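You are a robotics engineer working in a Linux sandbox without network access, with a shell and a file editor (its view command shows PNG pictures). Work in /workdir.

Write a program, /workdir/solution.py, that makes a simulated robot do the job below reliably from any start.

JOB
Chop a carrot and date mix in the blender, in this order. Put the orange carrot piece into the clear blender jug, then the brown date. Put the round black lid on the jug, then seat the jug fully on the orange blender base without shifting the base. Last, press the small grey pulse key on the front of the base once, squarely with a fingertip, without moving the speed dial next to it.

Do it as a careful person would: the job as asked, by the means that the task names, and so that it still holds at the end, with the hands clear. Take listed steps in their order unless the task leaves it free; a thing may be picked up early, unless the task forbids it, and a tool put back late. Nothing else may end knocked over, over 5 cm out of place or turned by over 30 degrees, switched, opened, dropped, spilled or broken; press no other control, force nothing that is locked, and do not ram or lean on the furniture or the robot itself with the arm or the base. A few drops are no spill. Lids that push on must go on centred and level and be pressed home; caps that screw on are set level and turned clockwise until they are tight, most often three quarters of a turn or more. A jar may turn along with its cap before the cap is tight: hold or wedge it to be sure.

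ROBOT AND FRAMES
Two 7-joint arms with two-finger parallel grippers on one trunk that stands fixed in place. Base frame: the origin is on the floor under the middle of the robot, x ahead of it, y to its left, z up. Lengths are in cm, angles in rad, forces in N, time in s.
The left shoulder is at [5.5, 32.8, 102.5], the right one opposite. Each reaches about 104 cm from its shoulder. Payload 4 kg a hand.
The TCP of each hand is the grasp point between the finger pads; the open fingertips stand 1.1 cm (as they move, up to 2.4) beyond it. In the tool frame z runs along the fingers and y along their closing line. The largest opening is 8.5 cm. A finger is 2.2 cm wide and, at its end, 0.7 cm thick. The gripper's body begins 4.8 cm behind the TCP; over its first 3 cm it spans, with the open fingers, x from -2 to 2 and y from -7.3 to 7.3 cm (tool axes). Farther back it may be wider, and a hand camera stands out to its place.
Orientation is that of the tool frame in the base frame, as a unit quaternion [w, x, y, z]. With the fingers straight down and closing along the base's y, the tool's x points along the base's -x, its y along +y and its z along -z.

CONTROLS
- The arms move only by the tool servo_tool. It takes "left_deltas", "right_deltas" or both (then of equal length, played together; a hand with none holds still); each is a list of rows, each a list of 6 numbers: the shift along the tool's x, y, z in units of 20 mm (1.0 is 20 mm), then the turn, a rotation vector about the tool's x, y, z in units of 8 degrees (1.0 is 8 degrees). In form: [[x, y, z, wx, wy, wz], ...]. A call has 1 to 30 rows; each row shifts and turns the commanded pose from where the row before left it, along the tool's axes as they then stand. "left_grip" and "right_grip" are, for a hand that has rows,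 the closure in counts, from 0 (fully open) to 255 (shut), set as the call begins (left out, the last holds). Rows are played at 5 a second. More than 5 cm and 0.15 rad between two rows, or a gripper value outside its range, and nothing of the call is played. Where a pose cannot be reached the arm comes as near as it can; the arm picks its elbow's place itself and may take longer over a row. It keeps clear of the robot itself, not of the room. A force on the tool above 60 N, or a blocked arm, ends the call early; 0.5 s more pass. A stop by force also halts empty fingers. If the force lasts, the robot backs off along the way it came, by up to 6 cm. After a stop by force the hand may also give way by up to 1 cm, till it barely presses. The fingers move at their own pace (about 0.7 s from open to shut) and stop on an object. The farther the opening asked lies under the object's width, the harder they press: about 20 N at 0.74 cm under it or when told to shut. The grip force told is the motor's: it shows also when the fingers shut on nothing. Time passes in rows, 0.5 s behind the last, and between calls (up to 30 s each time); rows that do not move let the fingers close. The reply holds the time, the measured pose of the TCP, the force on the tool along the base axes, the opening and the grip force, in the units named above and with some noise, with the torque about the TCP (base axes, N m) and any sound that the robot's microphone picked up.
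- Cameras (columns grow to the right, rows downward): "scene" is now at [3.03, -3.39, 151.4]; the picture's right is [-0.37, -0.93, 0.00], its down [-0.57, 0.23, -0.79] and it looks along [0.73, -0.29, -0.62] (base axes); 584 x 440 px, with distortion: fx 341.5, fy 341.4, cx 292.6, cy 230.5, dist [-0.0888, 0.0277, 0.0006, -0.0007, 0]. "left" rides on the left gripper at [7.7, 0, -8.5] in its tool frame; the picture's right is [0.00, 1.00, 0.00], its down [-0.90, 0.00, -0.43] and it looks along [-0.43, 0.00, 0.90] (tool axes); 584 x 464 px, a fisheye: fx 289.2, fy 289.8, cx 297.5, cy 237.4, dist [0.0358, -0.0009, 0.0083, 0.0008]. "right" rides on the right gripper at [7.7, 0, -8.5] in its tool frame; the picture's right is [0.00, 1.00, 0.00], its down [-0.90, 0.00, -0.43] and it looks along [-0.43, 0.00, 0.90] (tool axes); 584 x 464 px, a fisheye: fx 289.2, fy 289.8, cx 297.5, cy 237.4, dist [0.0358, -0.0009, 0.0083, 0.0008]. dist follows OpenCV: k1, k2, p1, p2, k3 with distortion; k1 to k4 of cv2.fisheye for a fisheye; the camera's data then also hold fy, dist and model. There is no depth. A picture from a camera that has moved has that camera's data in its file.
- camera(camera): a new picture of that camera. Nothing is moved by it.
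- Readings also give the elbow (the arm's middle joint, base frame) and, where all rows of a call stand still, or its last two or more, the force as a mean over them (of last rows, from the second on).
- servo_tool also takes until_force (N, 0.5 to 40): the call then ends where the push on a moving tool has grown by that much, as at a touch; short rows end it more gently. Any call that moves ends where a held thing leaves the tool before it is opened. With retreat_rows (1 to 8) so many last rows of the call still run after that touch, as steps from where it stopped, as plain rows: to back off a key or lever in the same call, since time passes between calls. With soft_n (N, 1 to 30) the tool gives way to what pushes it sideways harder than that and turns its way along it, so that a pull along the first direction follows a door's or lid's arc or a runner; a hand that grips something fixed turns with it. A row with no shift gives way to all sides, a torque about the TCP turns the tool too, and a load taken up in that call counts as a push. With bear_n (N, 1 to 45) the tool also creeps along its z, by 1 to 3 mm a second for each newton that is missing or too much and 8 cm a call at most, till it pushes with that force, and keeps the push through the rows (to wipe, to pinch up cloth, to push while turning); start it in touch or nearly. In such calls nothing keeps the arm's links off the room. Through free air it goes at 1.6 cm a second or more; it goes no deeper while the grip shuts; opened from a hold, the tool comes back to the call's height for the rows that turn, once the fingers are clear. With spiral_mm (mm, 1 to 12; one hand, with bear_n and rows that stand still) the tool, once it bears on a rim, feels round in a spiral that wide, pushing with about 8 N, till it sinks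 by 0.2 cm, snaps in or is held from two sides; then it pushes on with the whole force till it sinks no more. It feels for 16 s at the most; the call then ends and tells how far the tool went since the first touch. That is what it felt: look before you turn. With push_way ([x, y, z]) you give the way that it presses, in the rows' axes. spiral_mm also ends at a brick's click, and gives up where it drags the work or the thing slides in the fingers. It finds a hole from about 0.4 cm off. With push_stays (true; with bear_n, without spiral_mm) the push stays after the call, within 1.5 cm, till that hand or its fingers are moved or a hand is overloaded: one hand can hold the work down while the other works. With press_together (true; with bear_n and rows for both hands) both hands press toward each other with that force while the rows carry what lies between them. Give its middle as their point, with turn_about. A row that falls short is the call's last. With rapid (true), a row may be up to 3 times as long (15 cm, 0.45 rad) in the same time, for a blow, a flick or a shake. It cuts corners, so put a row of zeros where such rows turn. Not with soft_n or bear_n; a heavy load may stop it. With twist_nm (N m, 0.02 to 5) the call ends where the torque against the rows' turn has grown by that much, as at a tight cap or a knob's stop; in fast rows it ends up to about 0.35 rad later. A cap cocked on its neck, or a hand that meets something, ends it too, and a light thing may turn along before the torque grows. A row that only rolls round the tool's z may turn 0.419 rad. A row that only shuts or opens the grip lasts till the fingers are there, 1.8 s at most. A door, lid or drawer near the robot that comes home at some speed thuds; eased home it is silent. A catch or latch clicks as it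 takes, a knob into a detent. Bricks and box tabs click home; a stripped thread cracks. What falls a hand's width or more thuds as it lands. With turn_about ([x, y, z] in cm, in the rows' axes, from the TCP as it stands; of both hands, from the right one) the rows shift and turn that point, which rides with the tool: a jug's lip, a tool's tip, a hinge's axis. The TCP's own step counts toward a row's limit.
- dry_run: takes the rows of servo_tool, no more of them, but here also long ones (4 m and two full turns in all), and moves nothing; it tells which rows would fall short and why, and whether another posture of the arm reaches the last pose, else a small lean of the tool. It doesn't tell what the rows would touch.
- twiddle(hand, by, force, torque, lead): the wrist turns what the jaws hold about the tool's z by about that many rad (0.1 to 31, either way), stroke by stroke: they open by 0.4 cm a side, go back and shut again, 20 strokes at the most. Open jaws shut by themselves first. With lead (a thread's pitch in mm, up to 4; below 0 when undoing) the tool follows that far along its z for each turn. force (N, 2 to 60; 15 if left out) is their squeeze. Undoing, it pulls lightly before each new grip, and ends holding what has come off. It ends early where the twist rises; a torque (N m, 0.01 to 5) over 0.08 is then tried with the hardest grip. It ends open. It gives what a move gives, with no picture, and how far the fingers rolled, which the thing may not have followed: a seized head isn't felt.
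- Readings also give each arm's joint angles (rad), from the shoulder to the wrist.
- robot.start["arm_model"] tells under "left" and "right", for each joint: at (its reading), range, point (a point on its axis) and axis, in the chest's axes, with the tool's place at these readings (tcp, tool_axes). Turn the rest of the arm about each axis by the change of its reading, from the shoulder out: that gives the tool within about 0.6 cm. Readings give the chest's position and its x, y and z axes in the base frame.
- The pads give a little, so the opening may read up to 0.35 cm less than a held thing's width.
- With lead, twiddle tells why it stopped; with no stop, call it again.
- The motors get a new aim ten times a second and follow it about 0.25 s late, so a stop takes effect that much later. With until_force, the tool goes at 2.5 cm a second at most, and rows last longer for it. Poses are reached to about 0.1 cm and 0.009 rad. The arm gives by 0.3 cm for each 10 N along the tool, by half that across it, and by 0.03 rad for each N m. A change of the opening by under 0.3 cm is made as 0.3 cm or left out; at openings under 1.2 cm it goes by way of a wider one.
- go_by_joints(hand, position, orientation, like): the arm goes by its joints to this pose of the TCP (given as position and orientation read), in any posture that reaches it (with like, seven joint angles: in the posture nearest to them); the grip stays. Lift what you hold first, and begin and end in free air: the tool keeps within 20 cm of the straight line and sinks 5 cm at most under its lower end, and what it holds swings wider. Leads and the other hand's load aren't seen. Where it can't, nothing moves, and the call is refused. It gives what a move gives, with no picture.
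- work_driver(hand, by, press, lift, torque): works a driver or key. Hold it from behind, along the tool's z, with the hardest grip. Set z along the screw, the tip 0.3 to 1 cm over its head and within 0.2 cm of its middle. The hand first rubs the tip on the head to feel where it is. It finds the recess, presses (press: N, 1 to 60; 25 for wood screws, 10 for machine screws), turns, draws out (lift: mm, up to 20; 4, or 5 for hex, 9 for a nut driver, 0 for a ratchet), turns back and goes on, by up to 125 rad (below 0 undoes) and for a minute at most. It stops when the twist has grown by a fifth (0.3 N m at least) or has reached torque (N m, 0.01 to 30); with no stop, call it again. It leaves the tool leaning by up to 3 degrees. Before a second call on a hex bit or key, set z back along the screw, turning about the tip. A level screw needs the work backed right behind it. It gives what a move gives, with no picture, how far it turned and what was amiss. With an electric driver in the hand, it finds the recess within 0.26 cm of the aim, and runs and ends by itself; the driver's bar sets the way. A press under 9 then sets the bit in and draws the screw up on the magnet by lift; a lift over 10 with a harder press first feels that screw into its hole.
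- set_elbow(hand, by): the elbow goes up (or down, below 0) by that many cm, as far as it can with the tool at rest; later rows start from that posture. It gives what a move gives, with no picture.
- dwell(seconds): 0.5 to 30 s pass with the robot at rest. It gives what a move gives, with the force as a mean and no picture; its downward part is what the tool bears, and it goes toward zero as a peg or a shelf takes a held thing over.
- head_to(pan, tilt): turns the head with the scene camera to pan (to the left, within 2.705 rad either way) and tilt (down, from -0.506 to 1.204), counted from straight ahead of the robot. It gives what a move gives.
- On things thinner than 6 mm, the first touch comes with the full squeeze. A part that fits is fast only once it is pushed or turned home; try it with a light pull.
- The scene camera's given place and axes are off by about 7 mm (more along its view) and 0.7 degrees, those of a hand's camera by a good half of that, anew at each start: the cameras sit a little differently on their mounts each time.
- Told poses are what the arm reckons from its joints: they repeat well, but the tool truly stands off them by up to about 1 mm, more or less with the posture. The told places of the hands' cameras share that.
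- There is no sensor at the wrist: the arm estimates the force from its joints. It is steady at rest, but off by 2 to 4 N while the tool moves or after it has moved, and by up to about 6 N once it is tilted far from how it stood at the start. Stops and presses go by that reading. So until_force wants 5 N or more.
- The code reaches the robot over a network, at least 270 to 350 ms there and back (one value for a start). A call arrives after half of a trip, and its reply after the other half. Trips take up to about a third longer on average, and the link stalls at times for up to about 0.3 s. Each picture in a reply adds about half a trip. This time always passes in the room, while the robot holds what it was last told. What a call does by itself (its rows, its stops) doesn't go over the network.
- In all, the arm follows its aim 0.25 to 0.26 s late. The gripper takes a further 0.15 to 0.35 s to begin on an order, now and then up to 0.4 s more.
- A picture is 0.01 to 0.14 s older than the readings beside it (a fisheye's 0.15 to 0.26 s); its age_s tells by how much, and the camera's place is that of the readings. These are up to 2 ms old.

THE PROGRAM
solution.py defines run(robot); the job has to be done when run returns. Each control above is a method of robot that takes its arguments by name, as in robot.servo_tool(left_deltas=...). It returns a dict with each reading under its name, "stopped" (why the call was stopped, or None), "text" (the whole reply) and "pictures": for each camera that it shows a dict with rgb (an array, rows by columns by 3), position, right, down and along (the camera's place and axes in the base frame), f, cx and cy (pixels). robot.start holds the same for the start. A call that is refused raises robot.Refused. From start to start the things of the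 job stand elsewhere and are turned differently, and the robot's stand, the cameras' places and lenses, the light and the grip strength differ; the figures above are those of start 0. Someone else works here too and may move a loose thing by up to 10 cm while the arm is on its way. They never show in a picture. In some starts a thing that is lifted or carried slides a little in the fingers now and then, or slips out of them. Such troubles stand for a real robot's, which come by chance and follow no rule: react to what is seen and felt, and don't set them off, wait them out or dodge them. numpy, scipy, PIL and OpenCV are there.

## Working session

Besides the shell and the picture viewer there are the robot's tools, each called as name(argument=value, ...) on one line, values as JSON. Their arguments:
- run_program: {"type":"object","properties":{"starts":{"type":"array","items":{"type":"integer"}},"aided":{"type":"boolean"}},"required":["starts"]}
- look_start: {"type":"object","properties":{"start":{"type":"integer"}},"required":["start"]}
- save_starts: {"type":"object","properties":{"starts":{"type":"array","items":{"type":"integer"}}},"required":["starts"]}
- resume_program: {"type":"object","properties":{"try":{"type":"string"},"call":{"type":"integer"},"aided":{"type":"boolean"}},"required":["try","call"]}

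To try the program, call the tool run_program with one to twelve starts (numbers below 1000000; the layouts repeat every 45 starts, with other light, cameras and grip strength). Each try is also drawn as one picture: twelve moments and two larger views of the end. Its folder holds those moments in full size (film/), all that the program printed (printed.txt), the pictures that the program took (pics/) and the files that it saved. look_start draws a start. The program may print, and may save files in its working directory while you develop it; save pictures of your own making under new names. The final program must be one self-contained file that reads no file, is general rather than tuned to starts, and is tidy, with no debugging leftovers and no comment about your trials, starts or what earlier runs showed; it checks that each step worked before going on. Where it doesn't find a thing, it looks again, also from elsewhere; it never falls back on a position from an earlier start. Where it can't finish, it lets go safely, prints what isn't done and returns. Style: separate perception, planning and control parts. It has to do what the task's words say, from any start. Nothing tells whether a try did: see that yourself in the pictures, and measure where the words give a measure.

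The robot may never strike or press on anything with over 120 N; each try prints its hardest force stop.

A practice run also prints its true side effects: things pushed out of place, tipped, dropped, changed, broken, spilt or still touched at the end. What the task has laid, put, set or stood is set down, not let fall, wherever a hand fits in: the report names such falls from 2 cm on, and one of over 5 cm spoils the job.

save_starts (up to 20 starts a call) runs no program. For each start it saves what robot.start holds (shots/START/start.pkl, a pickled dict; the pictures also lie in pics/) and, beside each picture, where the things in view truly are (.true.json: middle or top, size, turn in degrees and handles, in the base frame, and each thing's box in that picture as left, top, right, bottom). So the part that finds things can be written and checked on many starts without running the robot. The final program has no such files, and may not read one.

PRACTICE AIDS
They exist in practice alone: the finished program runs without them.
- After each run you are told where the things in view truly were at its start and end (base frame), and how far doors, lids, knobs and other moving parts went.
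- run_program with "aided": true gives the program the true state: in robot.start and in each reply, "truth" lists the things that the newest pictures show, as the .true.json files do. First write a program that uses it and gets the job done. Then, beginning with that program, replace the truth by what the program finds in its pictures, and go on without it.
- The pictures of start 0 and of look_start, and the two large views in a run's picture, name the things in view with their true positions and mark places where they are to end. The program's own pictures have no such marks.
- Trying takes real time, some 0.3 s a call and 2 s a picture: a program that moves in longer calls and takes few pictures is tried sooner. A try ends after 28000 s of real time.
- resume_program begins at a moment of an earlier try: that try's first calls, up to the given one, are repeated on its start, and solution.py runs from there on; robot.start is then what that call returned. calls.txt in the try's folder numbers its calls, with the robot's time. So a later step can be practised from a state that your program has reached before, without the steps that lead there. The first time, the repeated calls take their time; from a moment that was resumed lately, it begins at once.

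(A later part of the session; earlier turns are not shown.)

```bash
cd /workdir; cat src/c1_plan.py
```

```text
# ======================================================================================
# Planning: postures and ways for an arm
# ======================================================================================

@dataclass(eq=False)
class Option:
    """One way to do a step: tool poses that are passed in straight lines."""
    poses: list
    cost: float = 0.0


@dataclass(eq=False)
class Plan:
    """An option, the arm's postures along it, and the straight moves that lead to it (None if by the joints)."""
    option: Option
    cost: float
    postures: np.ndarray
    lead: list = None


def sample_ways(ways):
    """Places and axes along several ways of equally many poses, step by step."""
    places = np.array([[pose.p for pose in way] for way in ways])
    axes = np.array([[pose.R for pose in way] for way in ways])
    yield places[:, 0], axes[:, 0]
    for k in range(places.shape[1] - 1):
        shift = places[:, k + 1] - places[:, k]
        spin = turn_vector(axes[:, k].transpose(0, 2, 1) @ axes[:, k + 1])
        count = int(np.ceil(max(norm(shift).max() / 3.0, norm(spin).max() / 0.17, 1)))
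        for t in np.arange(1, count + 1) / count:
            yield places[:, k] + t * shift, axes[:, k] @ turn(t * spin)


class ArmPlanner:
    """Plans for one arm in posture q. The obstacles on the way to a step may differ from those within it."""

    def __init__(self, chain, q, hand, on_the_way, within):
        self.chain, self.q, self.hand = chain, q, hand
        self.on_the_way, self.within = on_the_way, within

    def gaps(self, q, obstacles):
        """The distances from each obstacle, and last from the arm's own upper part, in each posture."""
        centres, radii = self.chain.balls(q, self.hand)
        links = len(LINK_BALLS)
        middle = centres[:, links:].mean(1)
        size = (norm(centres[0, links:] - middle[0]) + radii[links:]).max()
        gaps = []
        for obstacle in obstacles:
            if isinstance(obstacle, Drop):
                gaps.append(np.maximum(obstacle.distance(centres[:, -1]), 0))
                continue
            gap = obstacle.distance(middle) - size
            near = gap < obstacle.margin
            gap[near] = (obstacle.distance(centres[near, links:]) - radii[links:]).min(-1)
            gaps.append(np.minimum(gap, (obstacle.distance(centres[:, :links]) - radii[:links]).min(-1)))
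        own = [Rod(self.chain.shoulder, end, 5.5) for end in (centres[:, 5:6], self.chain.shoulder - 30 * UP)]
        gaps.append(np.min([rod.distance(centres[:, links:]) - radii[links:] for rod in own], (0, 2)))
        return np.array(gaps).T / ([obstacle.margin for obstacle in obstacles] + [3.0])

    def follow(self, ways, which, q, obstacles, least=0.0):
        """Follow the numbered ways from these postures: which get through, at what cost, and by what postures."""
        alive, cost, tracks = np.arange(len(q)), np.zeros(len(q)), []
        gaps, slack = np.ones((len(q), len(obstacles) + 1)), np.ones(len(q))
        for p, R in sample_ways(ways):
            if not len(alive):
                break
            moved, reached = self.chain.reach(q[alive], p[which[alive]], R[which[alive]], 4)
            jump = np.abs(moved - q[alive]).max(1)
            gaps[alive] = np.minimum(gaps[alive], self.gaps(moved, obstacles))
            slack[alive] = np.minimum(slack[alive], self.chain.slack(moved) / 0.3)
            cost[alive] += 2 * np.maximum(jump - 0.3, 0)
            q = q.copy()
            q[alive] = moved
            tracks.append(q)
            alive = alive[reached & (gaps[alive] >= least).all(1) & (jump < 0.7)]
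        cost += 2 * ((1 - gaps) ** 2).sum(1) + (1 - slack) ** 2
        return alive, cost[alive], np.stack(tracks or [q], 1)[alive]

    def rate(self, options, which, q, costs, leads):
        """Plans for the numbered options, begun in these postures."""
        alive, strain, tracks = self.follow([option.poses for option in options], which, q, self.within)
        if not len(alive):
            return []
        costs = costs[alive] + strain + 0.3 * self.chain.droop(q[alive]) ** 2
        return [Plan(options[i], options[i].cost + cost, track, leads and leads[i])
                for i, cost, track in zip(which[alive], costs, tracks)]

    def led_plans(self, options, rise):
        """Plans that reach their options in a straight line or, with a rise, up, across and down."""
        here = self.chain.pose(self.q)
        leads = [[option.poses[0]] for option in options]
        if rise is not None:
            leads = [[pose.shifted(UP * (max(here.p[2], goal.p[2]) + rise - pose.p[2])) for pose in (here, goal)] + [goal]
                     for goal, in leads]
        gaps = np.minimum(self.gaps(self.q, self.on_the_way)[0], 1)
        at_rest = 2 * ((1 - gaps) ** 2).sum() + max(1 - self.chain.slack(self.q) / 0.3, 0) ** 2
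        alive, strain, tracks = self.follow([[here] + lead for lead in leads], np.arange(len(leads)),
                                            np.tile(self.q, (len(leads), 1)), self.on_the_way, np.minimum(gaps - 0.1, 0))
        q = tracks[:, -1]
        return self.rate(options, alive, q, strain - at_rest + 0.05 * norm(q - self.q) + 0.01 * (rise or 0), leads)

    def joint_plans(self, options, cost):
        """Plans that begin in any posture."""
        which = np.repeat(np.arange(len(options)), min(900 // len(options), 120))
        seeds = RANDOM.uniform([-2.8, -1.3, -2.8, 0.5, -1.6, -0.6, -2.6], [2.8, 1.3, 2.8, 2.3, 1.6, 1.9, 2.6],
                               (len(which), 7))
        seeds[::3] = self.q + RANDOM.normal(0, 0.5, seeds[::3].shape)
        p, R = next(sample_ways([option.poses for option in options]))
        q, reached = self.chain.reach(seeds, p[which], R[which], 20)
        usable = reached & (self.chain.droop(q) < 1.5)
        which, q = which[usable], q[usable]
        return self.rate(options, which, q, cost + 0.05 * norm(q - self.q), None)

    def plans(self, options, joint_cost=0.5):
        """Plans for the options, best first; dearer options and ways are only tried while they may pay."""
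        options = sorted((option for option in options if self.chain.spans(option.poses)), key=lambda o: o.cost)
        plans, best = [], np.inf
        for batch in (options[i:i + 30] for i in range(0, len(options), 30)):
            for rise in (None, 0, 8, 20):
                if best > batch[0].cost + 0.3 + 0.01 * (rise or 0):
                    plans += self.led_plans(batch, rise)
                    best = min((plan.cost for plan in plans), default=np.inf)
            if best > batch[0].cost + 0.2 + joint_cost:
                plans += self.joint_plans(batch, joint_cost)
                best = min((plan.cost for plan in plans), default=np.inf)
        return sorted(plans, key=lambda plan: plan.cost)

    def legs_clear(self, starts, ends):
        """Whether straight joint moves keep their distance, or at least do not close in near tight ends."""
        starts, ends = np.broadcast_arrays(np.atleast_2d(starts), np.atleast_2d(ends))
        t = np.linspace(0, 1, int(np.clip(np.abs(ends - starts).max() / 0.08, 8, 40)))
        q = (starts[:, None] + t[:, None] * (ends - starts)[:, None]).reshape(-1, 7)
        wide = [replace(obstacle, margin=4.0) if obstacle not in BODY else obstacle for obstacle in self.on_the_way]
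        gap = self.gaps(q, wide).reshape(len(starts), len(t), -1)
        gained = (norm(ends - starts)[:, None] * t)[..., None]
        needed = np.minimum(0.9, np.minimum(gap[:, :1] + gained, gap[:, -1:] + gained[:, ::-1]) - 0.15)
        tcp = self.chain.forward(q)[0].reshape(len(starts), -1, 3)
        line = tcp[:, :1] + t[:, None] * (tcp[:, -1:] - tcp[:, :1])
        sag = np.minimum(tcp[:, 0, 2], tcp[:, -1, 2]) - tcp[..., 2].min(1)
        return (gap >= needed).all((1, 2)) & (norm(tcp - line).max(1) < 16) & (sag < 3.5)

    def route(self, goal):
        """Postures to pass by straight joint moves, ending with the goal, or None."""
        start = self.q
        if self.legs_clear(start, goal)[0]:
            return [goal]
        from_start, to_goal = np.empty((0, 7)), np.empty((0, 7))
        for spread in (0.25, 0.45, 0.7):
            via = start + RANDOM.random((400, 1)) * (goal - start) + RANDOM.normal(0, spread, (400, 7))
            via = via[(self.chain.slack(via) > 0.1) & (self.chain.droop(via) < 1.2)
                      & (self.gaps(via, self.on_the_way).min(1) > 1)]
            via = via[np.argsort(norm(via - start) + norm(via - goal))][:60]
            if not len(via):
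                continue
            out, on = self.legs_clear(start, via), self.legs_clear(via, goal)
            if (out & on).any():
                return [via[np.argmax(out & on)], goal]
            from_start, to_goal = np.vstack([from_start, via[out]]), np.vstack([to_goal, via[on]])
            length = norm(from_start - start)[:, None] + norm(from_start[:, None] - to_goal) + norm(to_goal - goal)
            if length.size:
                a, b = np.unravel_index(np.argsort(length, axis=None)[:100], length.shape)
                joined = self.legs_clear(from_start[a], to_goal[b])
                if joined.any():
                    return [from_start[a[np.argmax(joined)]], to_goal[b[np.argmax(joined)]], goal]
        return None

    def first_passable(self, plans):
        """The first plan that the arm can get to, and its route if that is by the joints."""
        tried = []
        for plan in plans:
            if plan.lead is not None:
                return plan, None
            if len(tried) < 4 and all(np.abs(plan.postures[0] - q).max() > 0.6 for q in tried):
                tried.append(plan.postures[0])
                route = self.route(plan.postures[0])
                if route is not None:
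                    return plan, route
        return None, None


def arm_obstacles(chain, q):
    """An arm in one posture, as obstacles for the other arm."""
    joints, tool = chain.forward(q)[2][0], chain.pose(q)
    return [Rod(joints[1], joints[3], 7.5), Rod(joints[3], joints[5], 7.0),
            Rod(joints[5], tool.p, 6.0), Rod(tool.at([2, 0, -13]), tool.at([2, 0, -7]), 9.0)]
```

```bash
cd /workdir; cat src/c2_errands.py src/d_control.py
```

```text
# ======================================================================================
# Planning: the ways in which each thing can be taken and put down
# ======================================================================================

@dataclass(eq=False)
class Errand:
    """The options for a step, the fingers' opening in it, and the margins of the things that it comes close to."""
    options: list
    opening: float = None
    margins: dict = field(default_factory=dict)
    keep_clear: list = field(default_factory=list)


@dataclass(eq=False)
class Load:
    """A held thing: its pose in the tool frame, where it was taken from, and the opening that it keeps up."""
    name: str
    grip: Pose
    home: Pose
    width: float = 0.0

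    def balls(self):
        """Balls that cover the thing, the last one in its middle."""
        if self.name in PIECES:
            length, radius, _ = PIECES[self.name]
            balls = [(side * (length - radius), 0, radius, radius) for side in (-1, 1, 0)]
        else:
            balls = [(*place[:2], 2.2, 2.0) for place in np.vstack([6.4 * ROUND[::3], 3.4 * ROUND[::6], UP])]
        if self.name == "jug":
            balls = [(x, y, z + LID_ON_JUG.p[2], r) for x, y, z, r in balls[:16:2]] + [(0, 0, 6, 5.7), (0, 0, 15, 6.6)]
        balls = np.array(balls, float)
        return np.column_stack([self.grip.at(balls[:, :3]), balls[:, 3]])


def both_ways(*angles):
    """Angles given in degrees, each with both signs."""
    return np.unique(np.outer(angles, [1, -1])) * DEG


def all_round(step):
    return np.arange(0, 360, step) * DEG


def reach_down(axes, middle, floor, openings):
    """The tool pose with these axes that has a point between its pads and no finger corner below a floor."""
    corners = [(x, side * (opening / 2 + 0.7), fingertip(opening))
               for x in (-1.1, 1.1) for side in (-1, 1) for opening in openings]
    pose = Pose(middle + 0.9 * axes[2, 0] * axes[:, 0], axes)
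    return pose.back((pose.at(corners)[:, 2].min() - floor) / axes[2, 2])


def first_lookout(chain, tool, gaze, swing):
    """Raise a hand from its start pose, so that its camera faces where the head looks."""
    wrist = tool.at(chain.wrist)
    wrist = 41 * heading(bearing(wrist) + np.clip(wrap(gaze - bearing(wrist)) / 2, -0.2, 0.2)) + wrist[2] * UP
    poses = [tool_pose(wrist, gaze + swing, pitch * DEG, roll).back(chain.wrist[2])
             for pitch in (40, 50) for roll in (0, np.pi)]
    return Errand([Option([pose], 0.1 * tool.angle_to(pose) - 0.05 * (pose.p - tool.p)[2]) for pose in poses])


def lookouts(spot, pitches, distance, gaze=None):
    """Poses from which a hand's camera looks down on a spot by one of these pitches, best toward the heading gaze."""
    sight = Pose(np.array([7.7, 0, -8.5]), turn([0, -14 * DEG, 0])).back(-distance)
    return Errand([Option([tool_pose(spot, yaw, pitch * DEG, roll) @ sight.inverse()],
                          0.005 * abs(pitch - pitches[0]) + (0 if gaze is None else wrap(yaw - gaze) ** 2 / 2))
                   for yaw in all_round(30) for pitch in pitches for roll in (0, np.pi)], FULL_OPENING)


def rests(chain, tool, keep_clear):
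    """Poses in front of its own shoulder in which an arm can wait."""
    poses = [tool_pose(chain.shoulder + radius * heading(yaw) + rise * UP, yaw, pitch * DEG, roll).back(chain.wrist[2])
             for yaw in both_ways(0, 25, 50, 75, 100) for radius, rise in ((22, 48), (32, 42), (28, 56))
             for pitch in (90, 60) for roll in all_round(90)]
    return Errand([Option([pose], 0.005 * norm(pose.p - tool.p) + 0.1 * pose.angle_to(tool)) for pose in poses],
                  keep_clear=keep_clear)


def piece_grasps(name, piece):
    """Hover, take and lift, best from straight above and across the piece's length."""
    length, radius, height = PIECES[name]
    opening, options = 2 * np.hypot(length, radius) + 0.7, []
    for askew, flip, lean, sideways in product(both_ways(0, 20, 40, 65), (0, np.pi), both_ways(0, 12, 24, 36),
                                               both_ways(0, 8)):
        axes = tool_pose(piece.p, piece.yaw + askew + flip, np.pi / 2 - lean).R @ turn([sideways, 0, 0])
        grasp = reach_down(axes, piece.p + height * UP, COUNTER + 0.15 * height, (opening, 2 * radius))
        cost = (askew / 0.7) ** 2 + (lean / 0.55) ** 2 / radius + (sideways / 0.2 / radius) ** 2
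        options.append(Option([grasp.back(8), grasp, grasp.shifted(6 * UP)], cost))
    return Errand(options, opening, {name: 0})


def piece_releases(jug):
    """Hover over the jug, then reach into its mouth as deep as the hand fits."""
    options = []
    for yaw, lean, depth in product(all_round(30), both_ways(0, 15, 30, 45, 57), (3.5, 2, 0)):
        low = tool_pose(jug.at(UP * (JUG_WALL[1][1] - depth)) - lean * heading(yaw), yaw, np.pi / 2 - lean)
        options.append(Option([low.shifted(UP * (depth + 7.5)), low], 0.15 * (3.5 - depth) + 0.7 * lean ** 2))
    return Errand(options, None, {"jug": 1.2, "handle": 1.2})


def set_downs(load):
    """Bring a load over the place where it was taken, or over a free place near it."""
    shifts = [np.zeros(3)] + [radius * heading(yaw) for radius in (3, 7, 12) for yaw in all_round(45)]
    return Errand([Option([load.home.shifted(shift + 3 * UP) @ load.grip.inverse()], 0.05 * norm(shift)) for shift in shifts])


def lid_entry(seated):
    """The lid's way into the jug's mouth: its near edge first, which centres it, and then level."""
    ahead = seated.R[:, 0]
    tilted = seated.turned(-10 * DEG * seated.R[:, 1], seated.at([-6.9, 0, LID_DISC[1]]))
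    return [tilted.shifted(0.9 * ahead + 2.5 * UP), tilted.shifted(0.9 * ahead + 0.6 * UP),
            tilted.shifted(-0.1 * ahead + 0.3 * UP), seated.shifted(0.3 * UP)]


def lid_way(jug, yaw, side):
    """The lid's poses from a halt beside the jug, where it does not hide the jug from the hand, to its seat."""
    seated = Pose.upright(jug.at(LID_ON_JUG.p), yaw)
    over = seated.shifted(6 * UP)
    return [over.shifted(seated.R @ [-11, 27 * side, 0]), over] + lid_entry(seated)


def lid_grasps(lid, jug):
    """Hover, take the knob and lift, in such a way that the lid can then be put on."""
    options = []
    for yaw, pitch, swing, side in product(all_round(20), (85, 72, 60, 50), both_ways(0, 30), (1, -1)):
        grasp = reach_down(lid.R @ tool_pose(lid.p, yaw - lid.yaw, pitch * DEG).R, lid.at(4.4 * UP), lid.p[2] + 3.2,
                           [2 * KNOB_RADIUS])
        in_lid = Pose.upright(lid.p, yaw).inverse() @ grasp
        way = [pose @ in_lid for pose in lid_way(jug, yaw + swing, side)]
        cost = 0.01 * (85 - pitch) + 0.2 * abs(swing) + 0.01 * norm((way[0].p - lid.p)[:2])
        options.append(Option([grasp.back(8), grasp, grasp.shifted(5 * UP)] + way, cost))
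    return Errand(options, FULL_OPENING, {"lid": 0, "jug": 1.0})


def lid_placings(jug, load):
    ways = [[pose @ load.grip.inverse() for pose in lid_way(jug, yaw, side)] for yaw in all_round(15) for side in (1, -1)]
    return Errand([Option(way, 0.01 * norm((way[0].p - load.home.p)[:2])) for way in ways], None, {"jug": 0, "handle": 0})


def jug_ways(jug, base):
    """The jug's poses up, across in front of the base and down onto it, and the cost of each such way."""
    seat = base.at(JUG_ON_BASE.p)
    over = seat + 4.5 * UP
    raised = np.r_[jug.p[:2], over[2]]
    for swing, bulge in product(both_ways(0, 15, 30, 50, 75), (0.2, 0.05)):
        middle = (raised + over) / 2 - bulge * norm(over - raised) * base.R[:, 0]
        yield ([Pose.upright(place, jug.yaw + share * swing)
                for place, share in ((raised, 0), (middle, 0.5), (over, 1), (seat, 1))], 0.3 * abs(swing) + 0.2 - bulge)


def hook_poses(side):
    """In the jug's frame: the hand before the handle, its shut fingers in it, deep enough to spread, and bearing it."""
    inside, deep, loaded = (tool_pose((radius, 0, height), side * 93 * DEG, -2 * DEG, side * roll * DEG).back(-depth)
                            for radius, height, roll, depth in ((8.15, 15.95, 96, -0.3), (8.25, 15.95, 96, 1.0),
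                                                                (8.1, 16.1, 99, 1.0)))
    return [inside.back(5.5), inside, deep, loaded]


def hooks(jug, base):
    """Halt, then pass both fingers through the handle, one over the other, such that the jug can then be seated."""
    options, halts = [], ((8, 0, 0), (6, 15, 0), (5, 28, 0), (7, 5, 20))
    for side, (back, pitch, swing), (way, cost) in product((1, -1), halts, jug_ways(jug, base)):
        before, *_, loaded = poses = hook_poses(side)
        halt = before.turned(-side * DEG * np.array([pitch, 0, swing]), before.p).back(back)
        poses = [jug @ pose for pose in [halt.shifted([0.2 * swing, 0, 2 + 0.1 * pitch])] + poses]
        options.append(Option(poses + [pose @ loaded for pose in way] + [way[-1] @ before], cost + 0.01 * pitch))
    return Errand(options, 0.0, {"jug": 0, "handle": 0})


def jug_turnings(jug, by):
    """Pinch the handle and lead it round the standing jug."""
    options = []
    for angle, pitch in product(both_ways(0, 20, 40), (10, 25, 40, 55)):
        pinch = jug @ tool_pose((JUG_HANDLE[3][0], 0, 17), np.pi + angle, pitch * DEG).back(1.0)
        arc = [pinch.turned(UP * by * share, jug.p) for share in (0, 0.25, 0.5, 0.75, 1)]
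        if abs(angle) + pitch * DEG < 70 * DEG:
            options.append(Option([pinch.back(8)] + arc + [arc[-1].back(8)], angle ** 2 + 0.004 * pitch))
    return Errand(options, 4.0, {"jug": 0.5, "handle": 0})


def key_presses(base):
    """Halt before the key, then touch it with the shut fingers, as squarely as there is room for."""
    options = []
    for yaw, pitch, roll in product(both_ways(0, 4, 8, 13, 20), np.array([0, 5, 10, 16]) * DEG, both_ways(0, 90)):
        touch = base @ tool_pose(KEY_FACE, yaw, pitch, roll).back(fingertip(0))
        options.append(Option([touch.shifted(-7 * base.R[:, 0]), touch], (np.hypot(yaw, pitch) / 0.22) ** 2))
    return Errand(options, 0.0, {"base": 0})


# ======================================================================================
# Control
# ======================================================================================

FAST, CAREFUL, SLOW = 3.0, 1.5, 0.5
TOUCH = 8.0


class Arm:
    """One arm with its gripper, what it holds, and the poses that lead it out of a tight place."""

    def __init__(self, machine, side):
        self.machine, self.side = machine, side
        self.chain = Chain(machine.readings, side)
        self.load = None
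        self.way_out = []
        self.handicap = 0.0

    def reading(self, name):
        return np.array(self.machine.readings[f"{self.side}_{name}"], float)

    @property
    def pose(self):
        return Pose(self.reading("position"), Rotation.from_quat(np.roll(self.reading("orientation"), -1)).as_matrix())

    @property
    def q(self):
        return self.reading("joint angles")

    @property
    def opening(self):
        return float(self.reading("gripper_width"))

    @property
    def force(self):
        return self.reading("ft_force")

    def hand(self, opening=None):
        """Balls that cover the hand and its load."""
        balls = hand_balls(self.opening if opening is None else opening)
        return balls if self.load is None else np.vstack([balls, self.load.balls()])

    def servo(self, poses, still=1, **more):
        """Play one row for each pose, and then some rows at rest. Tells whether a touch ended them."""
        steps = [start.inverse() @ end for start, end in zip([self.pose] + poses, poses)]
        rows = [np.r_[step.p / 2, turn_vector(step.R) / (8 * DEG)].tolist() for step in steps] + [[0.0] * 6] * still
        stopped = self.machine.call("servo_tool", **{f"{self.side}_deltas": rows}, **more)["stopped"] or ""
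        touched = "as much as was asked" in stopped
        if not touched and ("blocked" in stopped or "force" in stopped):
            raise Trouble(f"the {self.side} arm met something")
        return touched

    def unload(self):
        """Note that the load has left the hand and should be somewhere below it."""
        load, self.load = self.load, None
        self.machine.kitchen.expect(load.name, Pose(np.r_[self.pose.p[:2], COUNTER]))
        return load

    def check_hold(self):
        if self.load is not None and self.opening < 0.4 * self.load.width:
            raise Slipped(f"the {self.unload().name} slipped out of the fingers")

    def set_opening(self, opening):
        counts = int(round(255 * (1 - np.clip(opening / FULL_OPENING, 0, 1))))
        self.servo([], still=7, **{f"{self.side}_grip": counts})

    def move(self, poses, step=FAST, until_force=None):
        """Pass poses in straight lines, by rows of that length. Tells whether a touch ended the move."""
        guard = {} if until_force is None else {"until_force": until_force}
        stalls = 0
        while stalls < 3:
            way = [pose for start, end in zip([self.pose] + poses, poses) for pose in start.steps_to(end, step, step / 25)]
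            if self.servo(way[:29], **guard):
                return True
            reached = int(np.argmin([self.pose.gap_to(pose, 10) - 0.02 * i for i, pose in enumerate(way[:29])]))
            if len(way) <= 29 and self.pose.gap_to(way[-1], 10) < 0.35 + 0.2 * stalls:
                return False
            stalls += reached < 10
            poses = way[min(reached + 1, len(way) - 1):]
        raise Trouble(f"the {self.side} arm does not get to its aim")

    def carry(self, poses, step, until_force=None):
        """Move such that the load passes these poses."""
        return self.move([pose @ self.load.grip.inverse() for pose in poses], step, until_force)

    def lower(self, by, until_force):
        """Aim lower, without making up for what holds the hand back. Tells whether that force was met."""
        return self.servo(self.pose.steps_to(self.pose.shifted(-by * UP), max(0.15, by / 26), 1), 3, until_force=until_force)

    def swing(self, q, splits=2):
        """Go by the joints to a posture. Tells whether the arm is then in it."""
        goal = self.chain.pose(q)
        try:
            reply = self.machine.call("go_by_joints", hand=self.side, position=goal.p.tolist(), like=q.tolist(),
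                                      orientation=np.roll(Rotation.from_matrix(goal.R).as_quat(), 1).tolist())
        except self.machine.robot.Refused:
            return splits > 0 and self.swing((self.q + q) / 2, splits - 1) and self.swing(q, splits - 1)
        if reply["stopped"]:
            raise Trouble(f"the {self.side} arm was stopped on its way")
        return np.abs(self.q - q).max() < 0.3


class Machine:
    """The robot with its newest readings, and its moves through the free room."""

    def __init__(self, robot, kitchen):
        self.robot, self.kitchen = robot, kitchen
        self.readings = dict(robot.start)
        self.clicks = 0
        self.arms = [Arm(self, side) for side in SIDES]

    def call(self, control, **arguments):
        reply = getattr(self.robot, control)(**arguments)
        self.readings.update(reply)
        self.clicks += "click" in reply["text"]
        for arm in self.arms:
            arm.check_hold()
        return reply

    def picture(self, camera):
        return self.call("camera", camera=camera)["pictures"][camera]

    def face(self, spot):
        sight = spot - self.robot.start["pictures"]["scene"]["position"][2] * UP
        self.call("head_to", pan=float(bearing(sight)), tilt=float(np.arctan2(-sight[2], norm(sight[:2]))))

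    def other(self, arm):
        return self.arms[arm is self.arms[0]]

    def holder(self, name):
        return next((arm for arm in self.arms if arm.load and arm.load.name == name), None)

    def free_arms(self):
        return [arm for arm in self.arms if arm.load is None]

    def planner(self, arm, errand, alone=False, over_counter=False):
        other = self.other(arm)
        fixed = [Rod(other.chain.shoulder, other.chain.shoulder - 30 * UP, 7.0)]
        fixed += [] if alone else arm_obstacles(other.chain, other.q)
        fixed += [self.kitchen.drop] if over_counter else []
        return ArmPlanner(arm.chain, arm.q, arm.hand(errand.opening), fixed + self.kitchen.obstacles({}),
                          fixed + self.kitchen.obstacles(errand.margins) + errand.keep_clear)

    def best_arm(self, errands, arms=None):
        """The cost of the errands for the arm that suits them best, that arm and its plans."""
        best = np.inf, None, []
        for arm, extra in zip(arms or self.arms, (0, 0.3)):
            plans, extra = [], extra + arm.handicap
            for errand in errands:
                if extra + sum(plan.cost for plan in plans) + 0.4 < best[0]:
                    plans += self.planner(arm, errand, alone=True).plans(errand.options)[:1]
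            cost = extra + sum(plan.cost for plan in plans)
            if len(plans) == len(errands) and cost < best[0]:
                best = cost, arm, plans
        return best

    def assign(self, errands, arms=None):
        """Choose the arm for the errands, and take the other one out of its way."""
        _, arm, plans = self.best_arm(errands, arms)
        if arm is None:
            raise OutOfReach("neither arm finds room for it")
        other = self.other(arm)
        self.arms = [arm, other]
        postures = np.vstack([plan.postures[::-4] for plan in plans] + [plan.postures[0] for plan in plans])
        swept = [solid for q in postures for solid in arm_obstacles(arm.chain, q)]
        rest = rests(other.chain, other.pose, [Group(swept, 8.0)])
        if self.planner(other, rest).gaps(other.q, rest.keep_clear)[0, 0] < 0.6:
            self.approach(other, rest)
        return arm

    def travel(self, arm, errand, joint_cost=0.5):
        """Approach an errand, if need be by way of a rest; an arm that finds no way is less apt to be chosen again."""
        try:
            return self.approach(arm, errand, joint_cost)
        except OutOfReach:
            arm.handicap += 2.0
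            if arm.load is not None:
                raise
        self.approach(arm, rests(arm.chain, arm.pose, []))
        return self.approach(arm, errand)

    def approach(self, arm, errand, joint_cost=0.5):
        """Take an arm to the beginning of the best option, and give that option's poses."""
        if errand.opening is not None and errand.opening < arm.opening - 0.3:
            arm.set_opening(errand.opening)
        loaded = over_counter = arm.load is not None
        for routes in range(6):
            planner = self.planner(arm, errand, over_counter=over_counter)
            plan, route = planner.first_passable(planner.plans(errand.options, joint_cost + routes + loaded))
            if plan is None and not over_counter:
                break
            if plan is None:
                over_counter = False
                continue
            if route is None:
                arm.move(plan.lead)
                if errand.opening is not None and errand.opening > arm.opening + 0.3:
                    arm.set_opening(errand.opening)
                return plan.option.poses
            all(arm.swing(q) for q in route)
        raise OutOfReach(f"the {arm.side} arm finds no free way")
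```

```bash
cd /workdir; cat src/e_job.py
```

```text
# ======================================================================================
# The job: looking for things and closing in on them
# ======================================================================================

class Scout:
    """Moves the head and the hands to see things."""

    def __init__(self, machine, eyes):
        self.machine, self.eyes, self.kitchen = machine, eyes, machine.kitchen

    def view(self, camera, of_load=False):
        return self.eyes.view(camera, self.machine.picture(camera), self.machine.arms, of_load)

    def look(self, camera, name, anywhere=False):
        """Note where the things in a new picture are, and give the match of the named one."""
        view = self.view(camera)
        return {other: self.kitchen.spot(other, view, anywhere and other == name, other == name)
                for other in self.kitchen.loose}[name]

    def aim_hand(self, spot, pitches, distance=34, gaze=None):
        errand = lookouts(spot, pitches, distance, gaze)
        arm = self.machine.assign([errand], self.machine.free_arms())
        self.machine.travel(arm, errand)
        return arm

    def check_unmoved(self, name, camera, before=None):
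        before = before or self.kitchen.things[name]
        self.kitchen.spot(name, self.view(camera))
        if norm(self.kitchen.things[name].p - before.p) > 1.2:
            raise Missed(f"the {name} has been moved")

    def looks(self, spot, finder, pitches=(40, 55, 25), distance=40):
        """Yields what a finder makes of looks at a spot from about these pitches, each from another side."""
        for pitch, gaze in zip(pitches, self.kitchen.frame.yaw + np.array([-40, -10, -70]) * DEG):
            with suppress(OutOfReach):
                arm = self.aim_hand(spot, (pitch, pitch + 8, pitch - 8), distance, gaze)
                if found := finder(self.view(arm.side)):
                    yield found

    def measure_base(self):
        """The base's pose from a close look at its ring."""
        ring = self.kitchen.things["base"].at(JUG_ON_BASE.p)
        for match in self.looks(ring, partial(self.kitchen.spot, "base"), (45, 35, 55), 25):
            return match.pose
        raise Trouble("the base was not found")

    def sees_in_jug(self, arm, name):
        jug = self.kitchen.things["jug"]
        finder = partial(find_in_jug, name, jug=jug)
        return finder(self.view(arm.side)) or any(self.looks(jug.at(3 * UP), finder, (72, 50), 42))

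    def sees_on_counter(self, arm, name):
        """Whether a piece shows anywhere outside the jug, and still does in a closer look."""
        if not any(self.look(camera, name, anywhere=True) for camera in ("scene", arm.side)):
            return False
        return any(self.looks(self.kitchen.things[name].p, partial(self.kitchen.spot, name), (80, 55), 28))

    def first_views(self):
        """Sets of views for as long as the room is unknown: from the start, then with a hand raised."""
        start = self.machine.robot.start
        yield [self.eyes.view(camera, picture, self.machine.arms) for camera, picture in start["pictures"].items()]
        gaze = start["head pan, tilt"][0]
        arms = sorted(self.machine.arms, key=lambda arm: abs(wrap(bearing(arm.pose.p) - gaze)))
        for swing, arm in product((0, -35 * DEG, 35 * DEG), arms):
            with suppress(OutOfReach):
                self.machine.approach(arm, first_lookout(arm.chain, arm.pose, gaze, swing))
            self.machine.face(80 * heading(gaze + swing) + COUNTER * UP)
            yield [self.view("scene"), self.view(arm.side)]

    def survey(self):
        """Find the blender's base, and with it the counter and what else shows on it."""
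        seen = []
        for views in self.first_views():
            seen += views
            if any([self.kitchen.spot("base", view) for view in views]):
                sightings = [(name, view, self.kitchen.spot(name, view, wanted=False))
                             for name, view in product(self.kitchen.loose, seen[::-1])]
                self.eyes.align_head([sighting for sighting in sightings if sighting[2]])
                return self.machine.face(self.kitchen.frame.at([-14, 35, 10]))
        raise Trouble("the blender was not found")

    def sightings(self, name, whole=False):
        """Yields whenever the kitchen has a likely place for a thing: its last one, then after ever wider looks."""
        def knows():
            return name in self.kitchen.things and (self.kitchen.handle_seen or not whole)

        if knows():
            yield
        if self.look("scene", name, anywhere=True) and knows():
            yield
        spots = [self.kitchen.frame.at([-14, y, 3]) for y in (65, 35, 90, 5)]
        if name in self.kitchen.things:
            last = self.kitchen.things[name].p
            spots = [last + (10 if name in ("jug", "base") else 0) * UP] + sorted(spots, key=lambda spot: norm(spot - last))
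        for pitches, spot in product(((80, 62), (42, 28)), spots):
            with suppress(OutOfReach):
                arm = self.aim_hand(spot, pitches)
                if any(self.look(camera, name, spot is not spots[0] or name not in self.kitchen.things) and knows()
                       for camera in (arm.side, "scene")):
                    yield

    def locate(self, name, whole=False):
        for _ in self.sightings(name, whole):
            return self.kitchen.things[name]
        raise Trouble(f"the {name} was not found")

    def sight(self, arm, name, rough=0):
        """A thing's pose as the arm's own camera now shows it.

        Failing that, the head may confirm a pose that was seen from less than the rough distance."""
        if match := self.look(arm.side, name):
            self.kitchen.things[name] = match.pose
        elif not (rough and self.look("scene", name) and self.kitchen.ranges[name] < rough):
            return None
        return self.kitchen.things[name]

    def close_in(self, name, errand_for, arms=None, later=(), whole=False, rough=0):
        """Bring a hand to the beginning of an errand, till a look shows the thing where the errand was planned for.

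        Gives the arm and the errand's poses, set right by that look."""
        for _ in islice(self.sightings(name, whole), 3):
            arm, thing = None, self.kitchen.things[name]
            for _ in range(6):
                errand = errand_for(thing)
                arm, joint_cost = (arm, 2.0) if arm else (self.machine.assign([errand, *later], arms), 0.5)
                poses = self.machine.travel(arm, errand, joint_cost)
                seen = self.sight(arm, name, rough)
                if seen is None or (whole and not self.kitchen.handle_seen):
                    break
                if seen.gap_to(thing, 4) < 1.2:
                    return arm, [seen @ thing.inverse() @ pose for pose in poses]
                arm, thing = arm if seen.gap_to(thing, 4) < 4 else None, seen
        raise Trouble(f"the {name} was not found")

    def look_again(self, arm, name, poses):
        """Poses set right by a last look from close by."""
        thing = self.kitchen.things[name]
        seen = self.sight(arm, name)
        if seen is None or seen.gap_to(thing, 4) > 1.5:
            raise Missed(f"the {name} is not where it was")
        return [seen @ thing.inverse() @ pose for pose in poses]


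# ======================================================================================
# The job: its steps
# ======================================================================================

def sits_in(pose, seat, play):
    """Whether a thing is level and down in its seat, within that sideways play."""
    offset = pose.p - seat.p
    return norm(offset[:2]) < play and offset[2] < 0.5 and pose.tilt < 3.5 * DEG


class Cook:
    """Does the steps of the job; each one checks its outcome and raises Trouble if it has not worked."""

    def __init__(self, robot):
        self.kitchen = Kitchen()
        self.machine = Machine(robot, self.kitchen)
        self.scout = Scout(self.machine, Eyes(robot.start["pictures"]))
        self.things = self.kitchen.things
        self.lid_home = None
        self.lid_press = 12.0
        self.key_touched = False

    def attempt(self, step, tries):
        """Do a step, and do it again from a safe state if it fails."""
        for arm in self.machine.arms:
            arm.handicap = 0.0
        for left in reversed(range(tries)):
            try:
                return step()
            except (Trouble, self.machine.robot.Refused) as trouble:
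                print(f"Trouble: {trouble}.")
                self.make_safe(keep_load=left and isinstance(trouble, Missed) and not self.machine.holder("jug"))
                if not left or self.key_touched or self.machine.holder("jug"):
                    raise

    def make_safe(self, keep_load):
        """Take the hands out of tight places, and put back what they hold."""
        for arm, action in product(self.machine.arms, [self.back_out] if keep_load else [self.back_out, self.put_back]):
            try:
                action(arm)
            except (Trouble, self.machine.robot.Refused) as trouble:
                print(f"Trouble: {trouble}.")

    def back_out(self, arm):
        way, arm.way_out = arm.way_out, []
        if way:
            arm.move(way, CAREFUL)

    def put_back(self, arm):
        load = arm.load
        if load is not None:
            over, = self.machine.travel(arm, set_downs(load))
            arm.move([over.shifted(-3.2 * UP)], SLOW / 2, 1.7 * TOUCH)
            self.kitchen.expect(load.name, arm.pose @ load.grip)
            if load.name == "jug":
                self.unhook(arm)
            else:
                self.let_go(arm, arm.opening + 2, [arm.pose.back(10)])

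    def let_go(self, arm, opening, way_out):
        arm.load, arm.way_out = None, way_out
        arm.set_opening(opening)
        self.back_out(arm)

    def pinch(self, arm, name, poses, widths):
        """Go down on a thing, shut the fingers on it and lift it."""
        hover, grasp, lifted = poses[:3]
        arm.way_out, opening = [hover], arm.opening
        if arm.move([grasp.back(5), grasp], SLOW, TOUCH):
            if norm(arm.pose.p - grasp.p) > 0.5:
                raise Trouble(f"a finger met something on the way to the {name}")
            arm.move([arm.pose.shifted(0.3 * UP)], SLOW)
        arm.set_opening(0)
        if not widths[0] < arm.opening < widths[1]:
            arm.set_opening(opening)
            raise Trouble(f"the fingers missed the {name}")
        thing = self.kitchen.take_away(name)
        if name == "lid":
            thing = thing.turned(thing.R[:, 2] * (bearing(grasp.R[:, 0]) - thing.yaw), thing.p)
        grip = arm.pose.inverse() @ thing
        home = Pose.upright(thing.p if thing.p[2] < COUNTER + 5 else self.lid_home.p, thing.yaw)
        arm.load, arm.way_out = Load(name, Pose(grip.p * [1, 0, 1], grip.R), home, arm.opening), [lifted]
        self.back_out(arm)
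        return arm

    def regrip(self, arm, finder):
        """See how the held thing now lies in the hand."""
        view = self.scout.view(arm.side, of_load=True)
        match = finder(view, arm.pose @ arm.load.grip)
        if match is None or match.pose.tilt > 20 * DEG:
            raise Trouble(f"the {arm.load.name} does not lie right in the hand")
        arm.load.grip = arm.pose.inverse() @ match.pose
        return view

    def take_piece(self, name):
        length, radius, _ = PIECES[name]
        later = [piece_releases(self.scout.locate("jug"))]
        arm, poses = self.scout.close_in(name, partial(piece_grasps, name), later=later)
        return self.pinch(arm, name, poses, (0.6 * radius, 2 * length + 1))

    def put_in(self, name):
        """Put the carrot or the date into the jug."""
        arm = self.machine.holder(name) or self.take_piece(name)
        try:
            _, (hover, low) = self.scout.close_in("jug", piece_releases, [arm], rough=np.inf)
            arm.way_out = [hover]
            if arm.move([low], SLOW, TOUCH):
                raise Missed("the hand met the jug")
            self.scout.check_unmoved("jug", arm.side)
            released = arm.unload()
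        except Slipped:
            if norm((arm.pose.p - self.things["jug"].p)[:2]) > 12:
                raise
            released = None
        self.let_go(arm, arm.opening + 1.5, arm.way_out)
        if not (self.scout.sees_in_jug(arm, name) or (released and not self.scout.sees_on_counter(arm, name))):
            raise Trouble(f"the {name} is not in the jug")
        self.kitchen.take_away(name)

    def take_lid(self):
        jug = self.scout.locate("jug")
        self.lid_home = self.lid_home or self.scout.locate("lid")
        arm, poses = self.scout.close_in("lid", partial(lid_grasps, jug=jug))
        return self.pinch(arm, "lid", poses, (2 * KNOB_RADIUS - 0.8, 2 * KNOB_RADIUS + 0.6))

    def put_lid_on(self):
        arm = self.machine.holder("lid") or self.take_lid()
        _, (_, over, *_) = self.scout.close_in("jug", partial(lid_placings, load=arm.load), [arm], rough=70)
        seated = Pose.upright(self.things["jug"].at(LID_ON_JUG.p), (over @ arm.load.grip).yaw)
        first, *entry = lid_entry(seated)
        arm.move([over], CAREFUL)
        self.regrip(arm, find_held_lid)
        arm.way_out = [over]
        arm.carry([first], SLOW)
        self.scout.check_unmoved("jug", "scene")
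        self.regrip(arm, find_held_lid)
        arm.way_out = [arm.pose, over]
        if arm.carry([first] + entry, 0.7 * SLOW, TOUCH):
            raise Missed("the lid met the jug's rim")
        if not arm.lower(1.2 + 0.11 * self.lid_press, self.lid_press):
            raise Missed("the lid has not come to bear on the jug")
        self.kitchen.lidded = True
        self.let_go(arm, FULL_OPENING, [arm.pose.back(8)])
        self.check_lid()

    def check_lid(self):
        jug, lid = self.things["jug"], None
        for jug, lid in islice(self.scout.looks(jug.at(14 * UP), partial(find_lid_on_jug, jug=jug)), 2):
            self.kitchen.expect("jug", jug)
            if sits_in(lid, jug @ LID_ON_JUG, 0.8):
                return
        self.kitchen.lidded = False
        self.kitchen.expect("lid", lid or jug @ LID_ON_JUG)
        self.lid_press = min(self.lid_press + 12, 36)
        raise Trouble("the lid is not home")

    def present_handle(self):
        """Turn the standing jug till a hand can carry it by its handle."""
        def cost(by):
            return self.machine.best_arm([hooks(jug.turned(UP * by, jug.p), self.things["base"])])[0]

        for _ in range(4):
            jug = self.scout.locate("jug", whole=True)
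            costs = {0: cost(0) - 0.7}
            for by in sorted(both_ways(25, 45, 65, 90, 130, 170), key=abs):
                if min(costs.values()) > 1.3 + 0.3 * abs(by):
                    costs[by] = cost(by) + 0.3 * abs(by)
            by = np.clip(min(costs, key=costs.get), -65 * DEG, 65 * DEG)
            if by == 0:
                return
            arm, (halt, pinch, *arc, away) = self.scout.close_in("jug", partial(jug_turnings, by=by), whole=True)
            arm.way_out = [halt]
            if arm.move([pinch.back(5), pinch], SLOW, TOUCH):
                raise Trouble("a finger met the jug")
            arm.set_opening(0)
            try:
                if arm.opening < HANDLE_RADIUS:
                    raise Trouble("the fingers missed the jug's handle")
                arm.move(arc, SLOW)
            finally:
                self.let_go(arm, 4.0, [arm.pose.back(8)])
            self.kitchen.expect("jug", self.things["jug"].turned(UP * by, self.things["jug"].p))
            self.scout.look(arm.side, "jug")

    def hook_jug(self, base):
        """Pass the fingers through the handle, spread them and lift the jug a little. Gives the arm and its way on."""
        arm, (halt, *poses) = self.scout.close_in("jug", partial(hooks, base=base), whole=True)
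        arm.way_out = [halt]
        arm.move(poses[:1], CAREFUL)
        before, inside, deep, loaded, raised, middle, over, *_ = self.scout.look_again(arm, "jug", poses)
        arm.way_out = [before, halt]
        for way, opening in (([inside.back(4), inside], 7.0), ([deep], FULL_OPENING)):
            if arm.move(way, SLOW, TOUCH):
                raise Trouble("a finger met the jug")
            arm.set_opening(opening)
        if not find_hooked_jug(self.scout.view(arm.side), self.things["jug"]):
            arm.set_opening(7.0)
            raise Trouble("the fingers missed the jug's handle")
        home, unloaded = self.kitchen.take_away("jug"), arm.force
        arm.load, arm.way_out = Load("jug", loaded.inverse() @ home, home), []
        arm.move([loaded, loaded.shifted(2 * UP)], SLOW / 2)
        if (unloaded - arm.force)[2] < JUG_WEIGHT / 2:
            raise Trouble("the jug does not hang on the fingers")
        return arm, [arm.pose, raised, middle, over]

    def unhook(self, arm):
        jug, arm.load = arm.pose @ arm.load.grip, None
        before, inside, deep, _ = (jug @ pose for pose in hook_poses(np.sign(jug.R[:, 1] @ arm.pose.R[:, 2])))
        arm.way_out = [inside, before]
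        arm.move([deep], SLOW / 2)
        arm.set_opening(6.0)
        arm.move([inside], SLOW)
        self.let_go(arm, 1.5, [before])

    def seat_jug(self):
        base = self.scout.measure_base()
        self.present_handle()
        arm, way = self.hook_jug(base)
        self.regrip(arm, find_hooked_jug)
        self.scout.check_unmoved("base", arm.side, base)
        arm.move(way[1:], CAREFUL)
        arm.way_out = way[::-1]
        seat = Pose(base.at(JUG_ON_BASE.p), (way[-1] @ arm.load.grip).R)
        self.lower_jug(arm, seat)
        self.kitchen.expect("jug", seat)
        self.unhook(arm)
        self.check_jug()

    def lower_jug(self, arm, seat):
        """Lower the jug into the base's ring; where the ring takes its weight too early, try again a little aside."""
        for aside in [np.zeros(3), *0.75 * heading(seat.yaw + np.array([90, 270, 150, 330, 30, 210]) * DEG)]:
            self.regrip(arm, find_hooked_jug)
            arm.carry([seat.shifted(aside + 2.5 * UP)], SLOW)
            hanging = arm.force
            arm.lower(1.9, 1.5 * TOUCH)
            if (arm.force - hanging)[2] < JUG_WEIGHT / 2:
                for by in (0.8, 0.4, 0.4, 0.4):
                    arm.lower(by, 1.5 * TOUCH)
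                    if (arm.force - hanging)[2] > JUG_WEIGHT * 2 / 3:
                        return
            arm.move([arm.pose.shifted(2 * UP)], SLOW)
        raise Trouble("the jug does not go down into the base")

    def check_jug(self):
        finder = partial(find_jug_on_base, jug=self.things["jug"], base=self.things["base"])
        for base, jug in islice(self.scout.looks(self.things["jug"].at(6 * UP), finder), 2):
            self.kitchen.expect("jug", jug)
            if sits_in(jug, base @ JUG_ON_BASE, 1.1):
                return
        raise Trouble("the jug is not seated")

    def pulse(self):
        """Press the key: in small steps, since the base slides easily, and only till it clicks."""
        arm, (halt, touch) = self.scout.close_in("base", key_presses)
        inward, clicks = self.things["base"].R[:, 0], self.machine.clicks
        arm.way_out = [halt]
        arm.move([touch.shifted(-2.5 * inward)], SLOW)
        touch, = self.scout.look_again(arm, "base", [touch])
        arm.move([touch.shifted(-1.2 * inward), touch.shifted(-0.45 * inward)], SLOW / 2)
        arm.servo([], still=3)
        free = arm.force
        while not self.key_touched and (arm.pose.p - touch.p) @ inward < 0.9:
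            arm.servo([arm.pose.shifted(0.12 * inward)], still=2)
            self.key_touched = self.machine.clicks > clicks or (free - arm.force) @ inward > TOUCH
        if self.machine.clicks == clicks:
            raise Trouble("the key did not click")
        arm.servo([arm.pose.shifted(depth * inward) for depth in (0.15, 0.3, 0.3, 0.3, -0.4, -1.2)])
        self.back_out(arm)

    def stand_back(self):
        arm = self.machine.arms[0]
        with suppress(OutOfReach):
            self.machine.travel(arm, lookouts(self.things["jug"].p, (30, 45, 15), 42))


def run(robot):
    cook = Cook(robot)
    steps = [("find the blender", cook.scout.survey, 1),
             ("put the carrot into the jug", partial(cook.put_in, "carrot"), 5),
             ("put the date into the jug", partial(cook.put_in, "date"), 5),
             ("put the lid on", cook.put_lid_on, 5),
             ("seat the jug on the base", cook.seat_jug, 4),
             ("press the pulse key", cook.pulse, 3),
             ("take the hand away", cook.stand_back, 1)]
    for number, (_, step, tries) in enumerate(steps):
        try:
            cook.attempt(step, tries)
        except (Trouble, robot.Refused):
            print("Not done: " + "; ".join(what for what, _, _ in steps[number:]) + ".")
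            return
    print("Done.")
```

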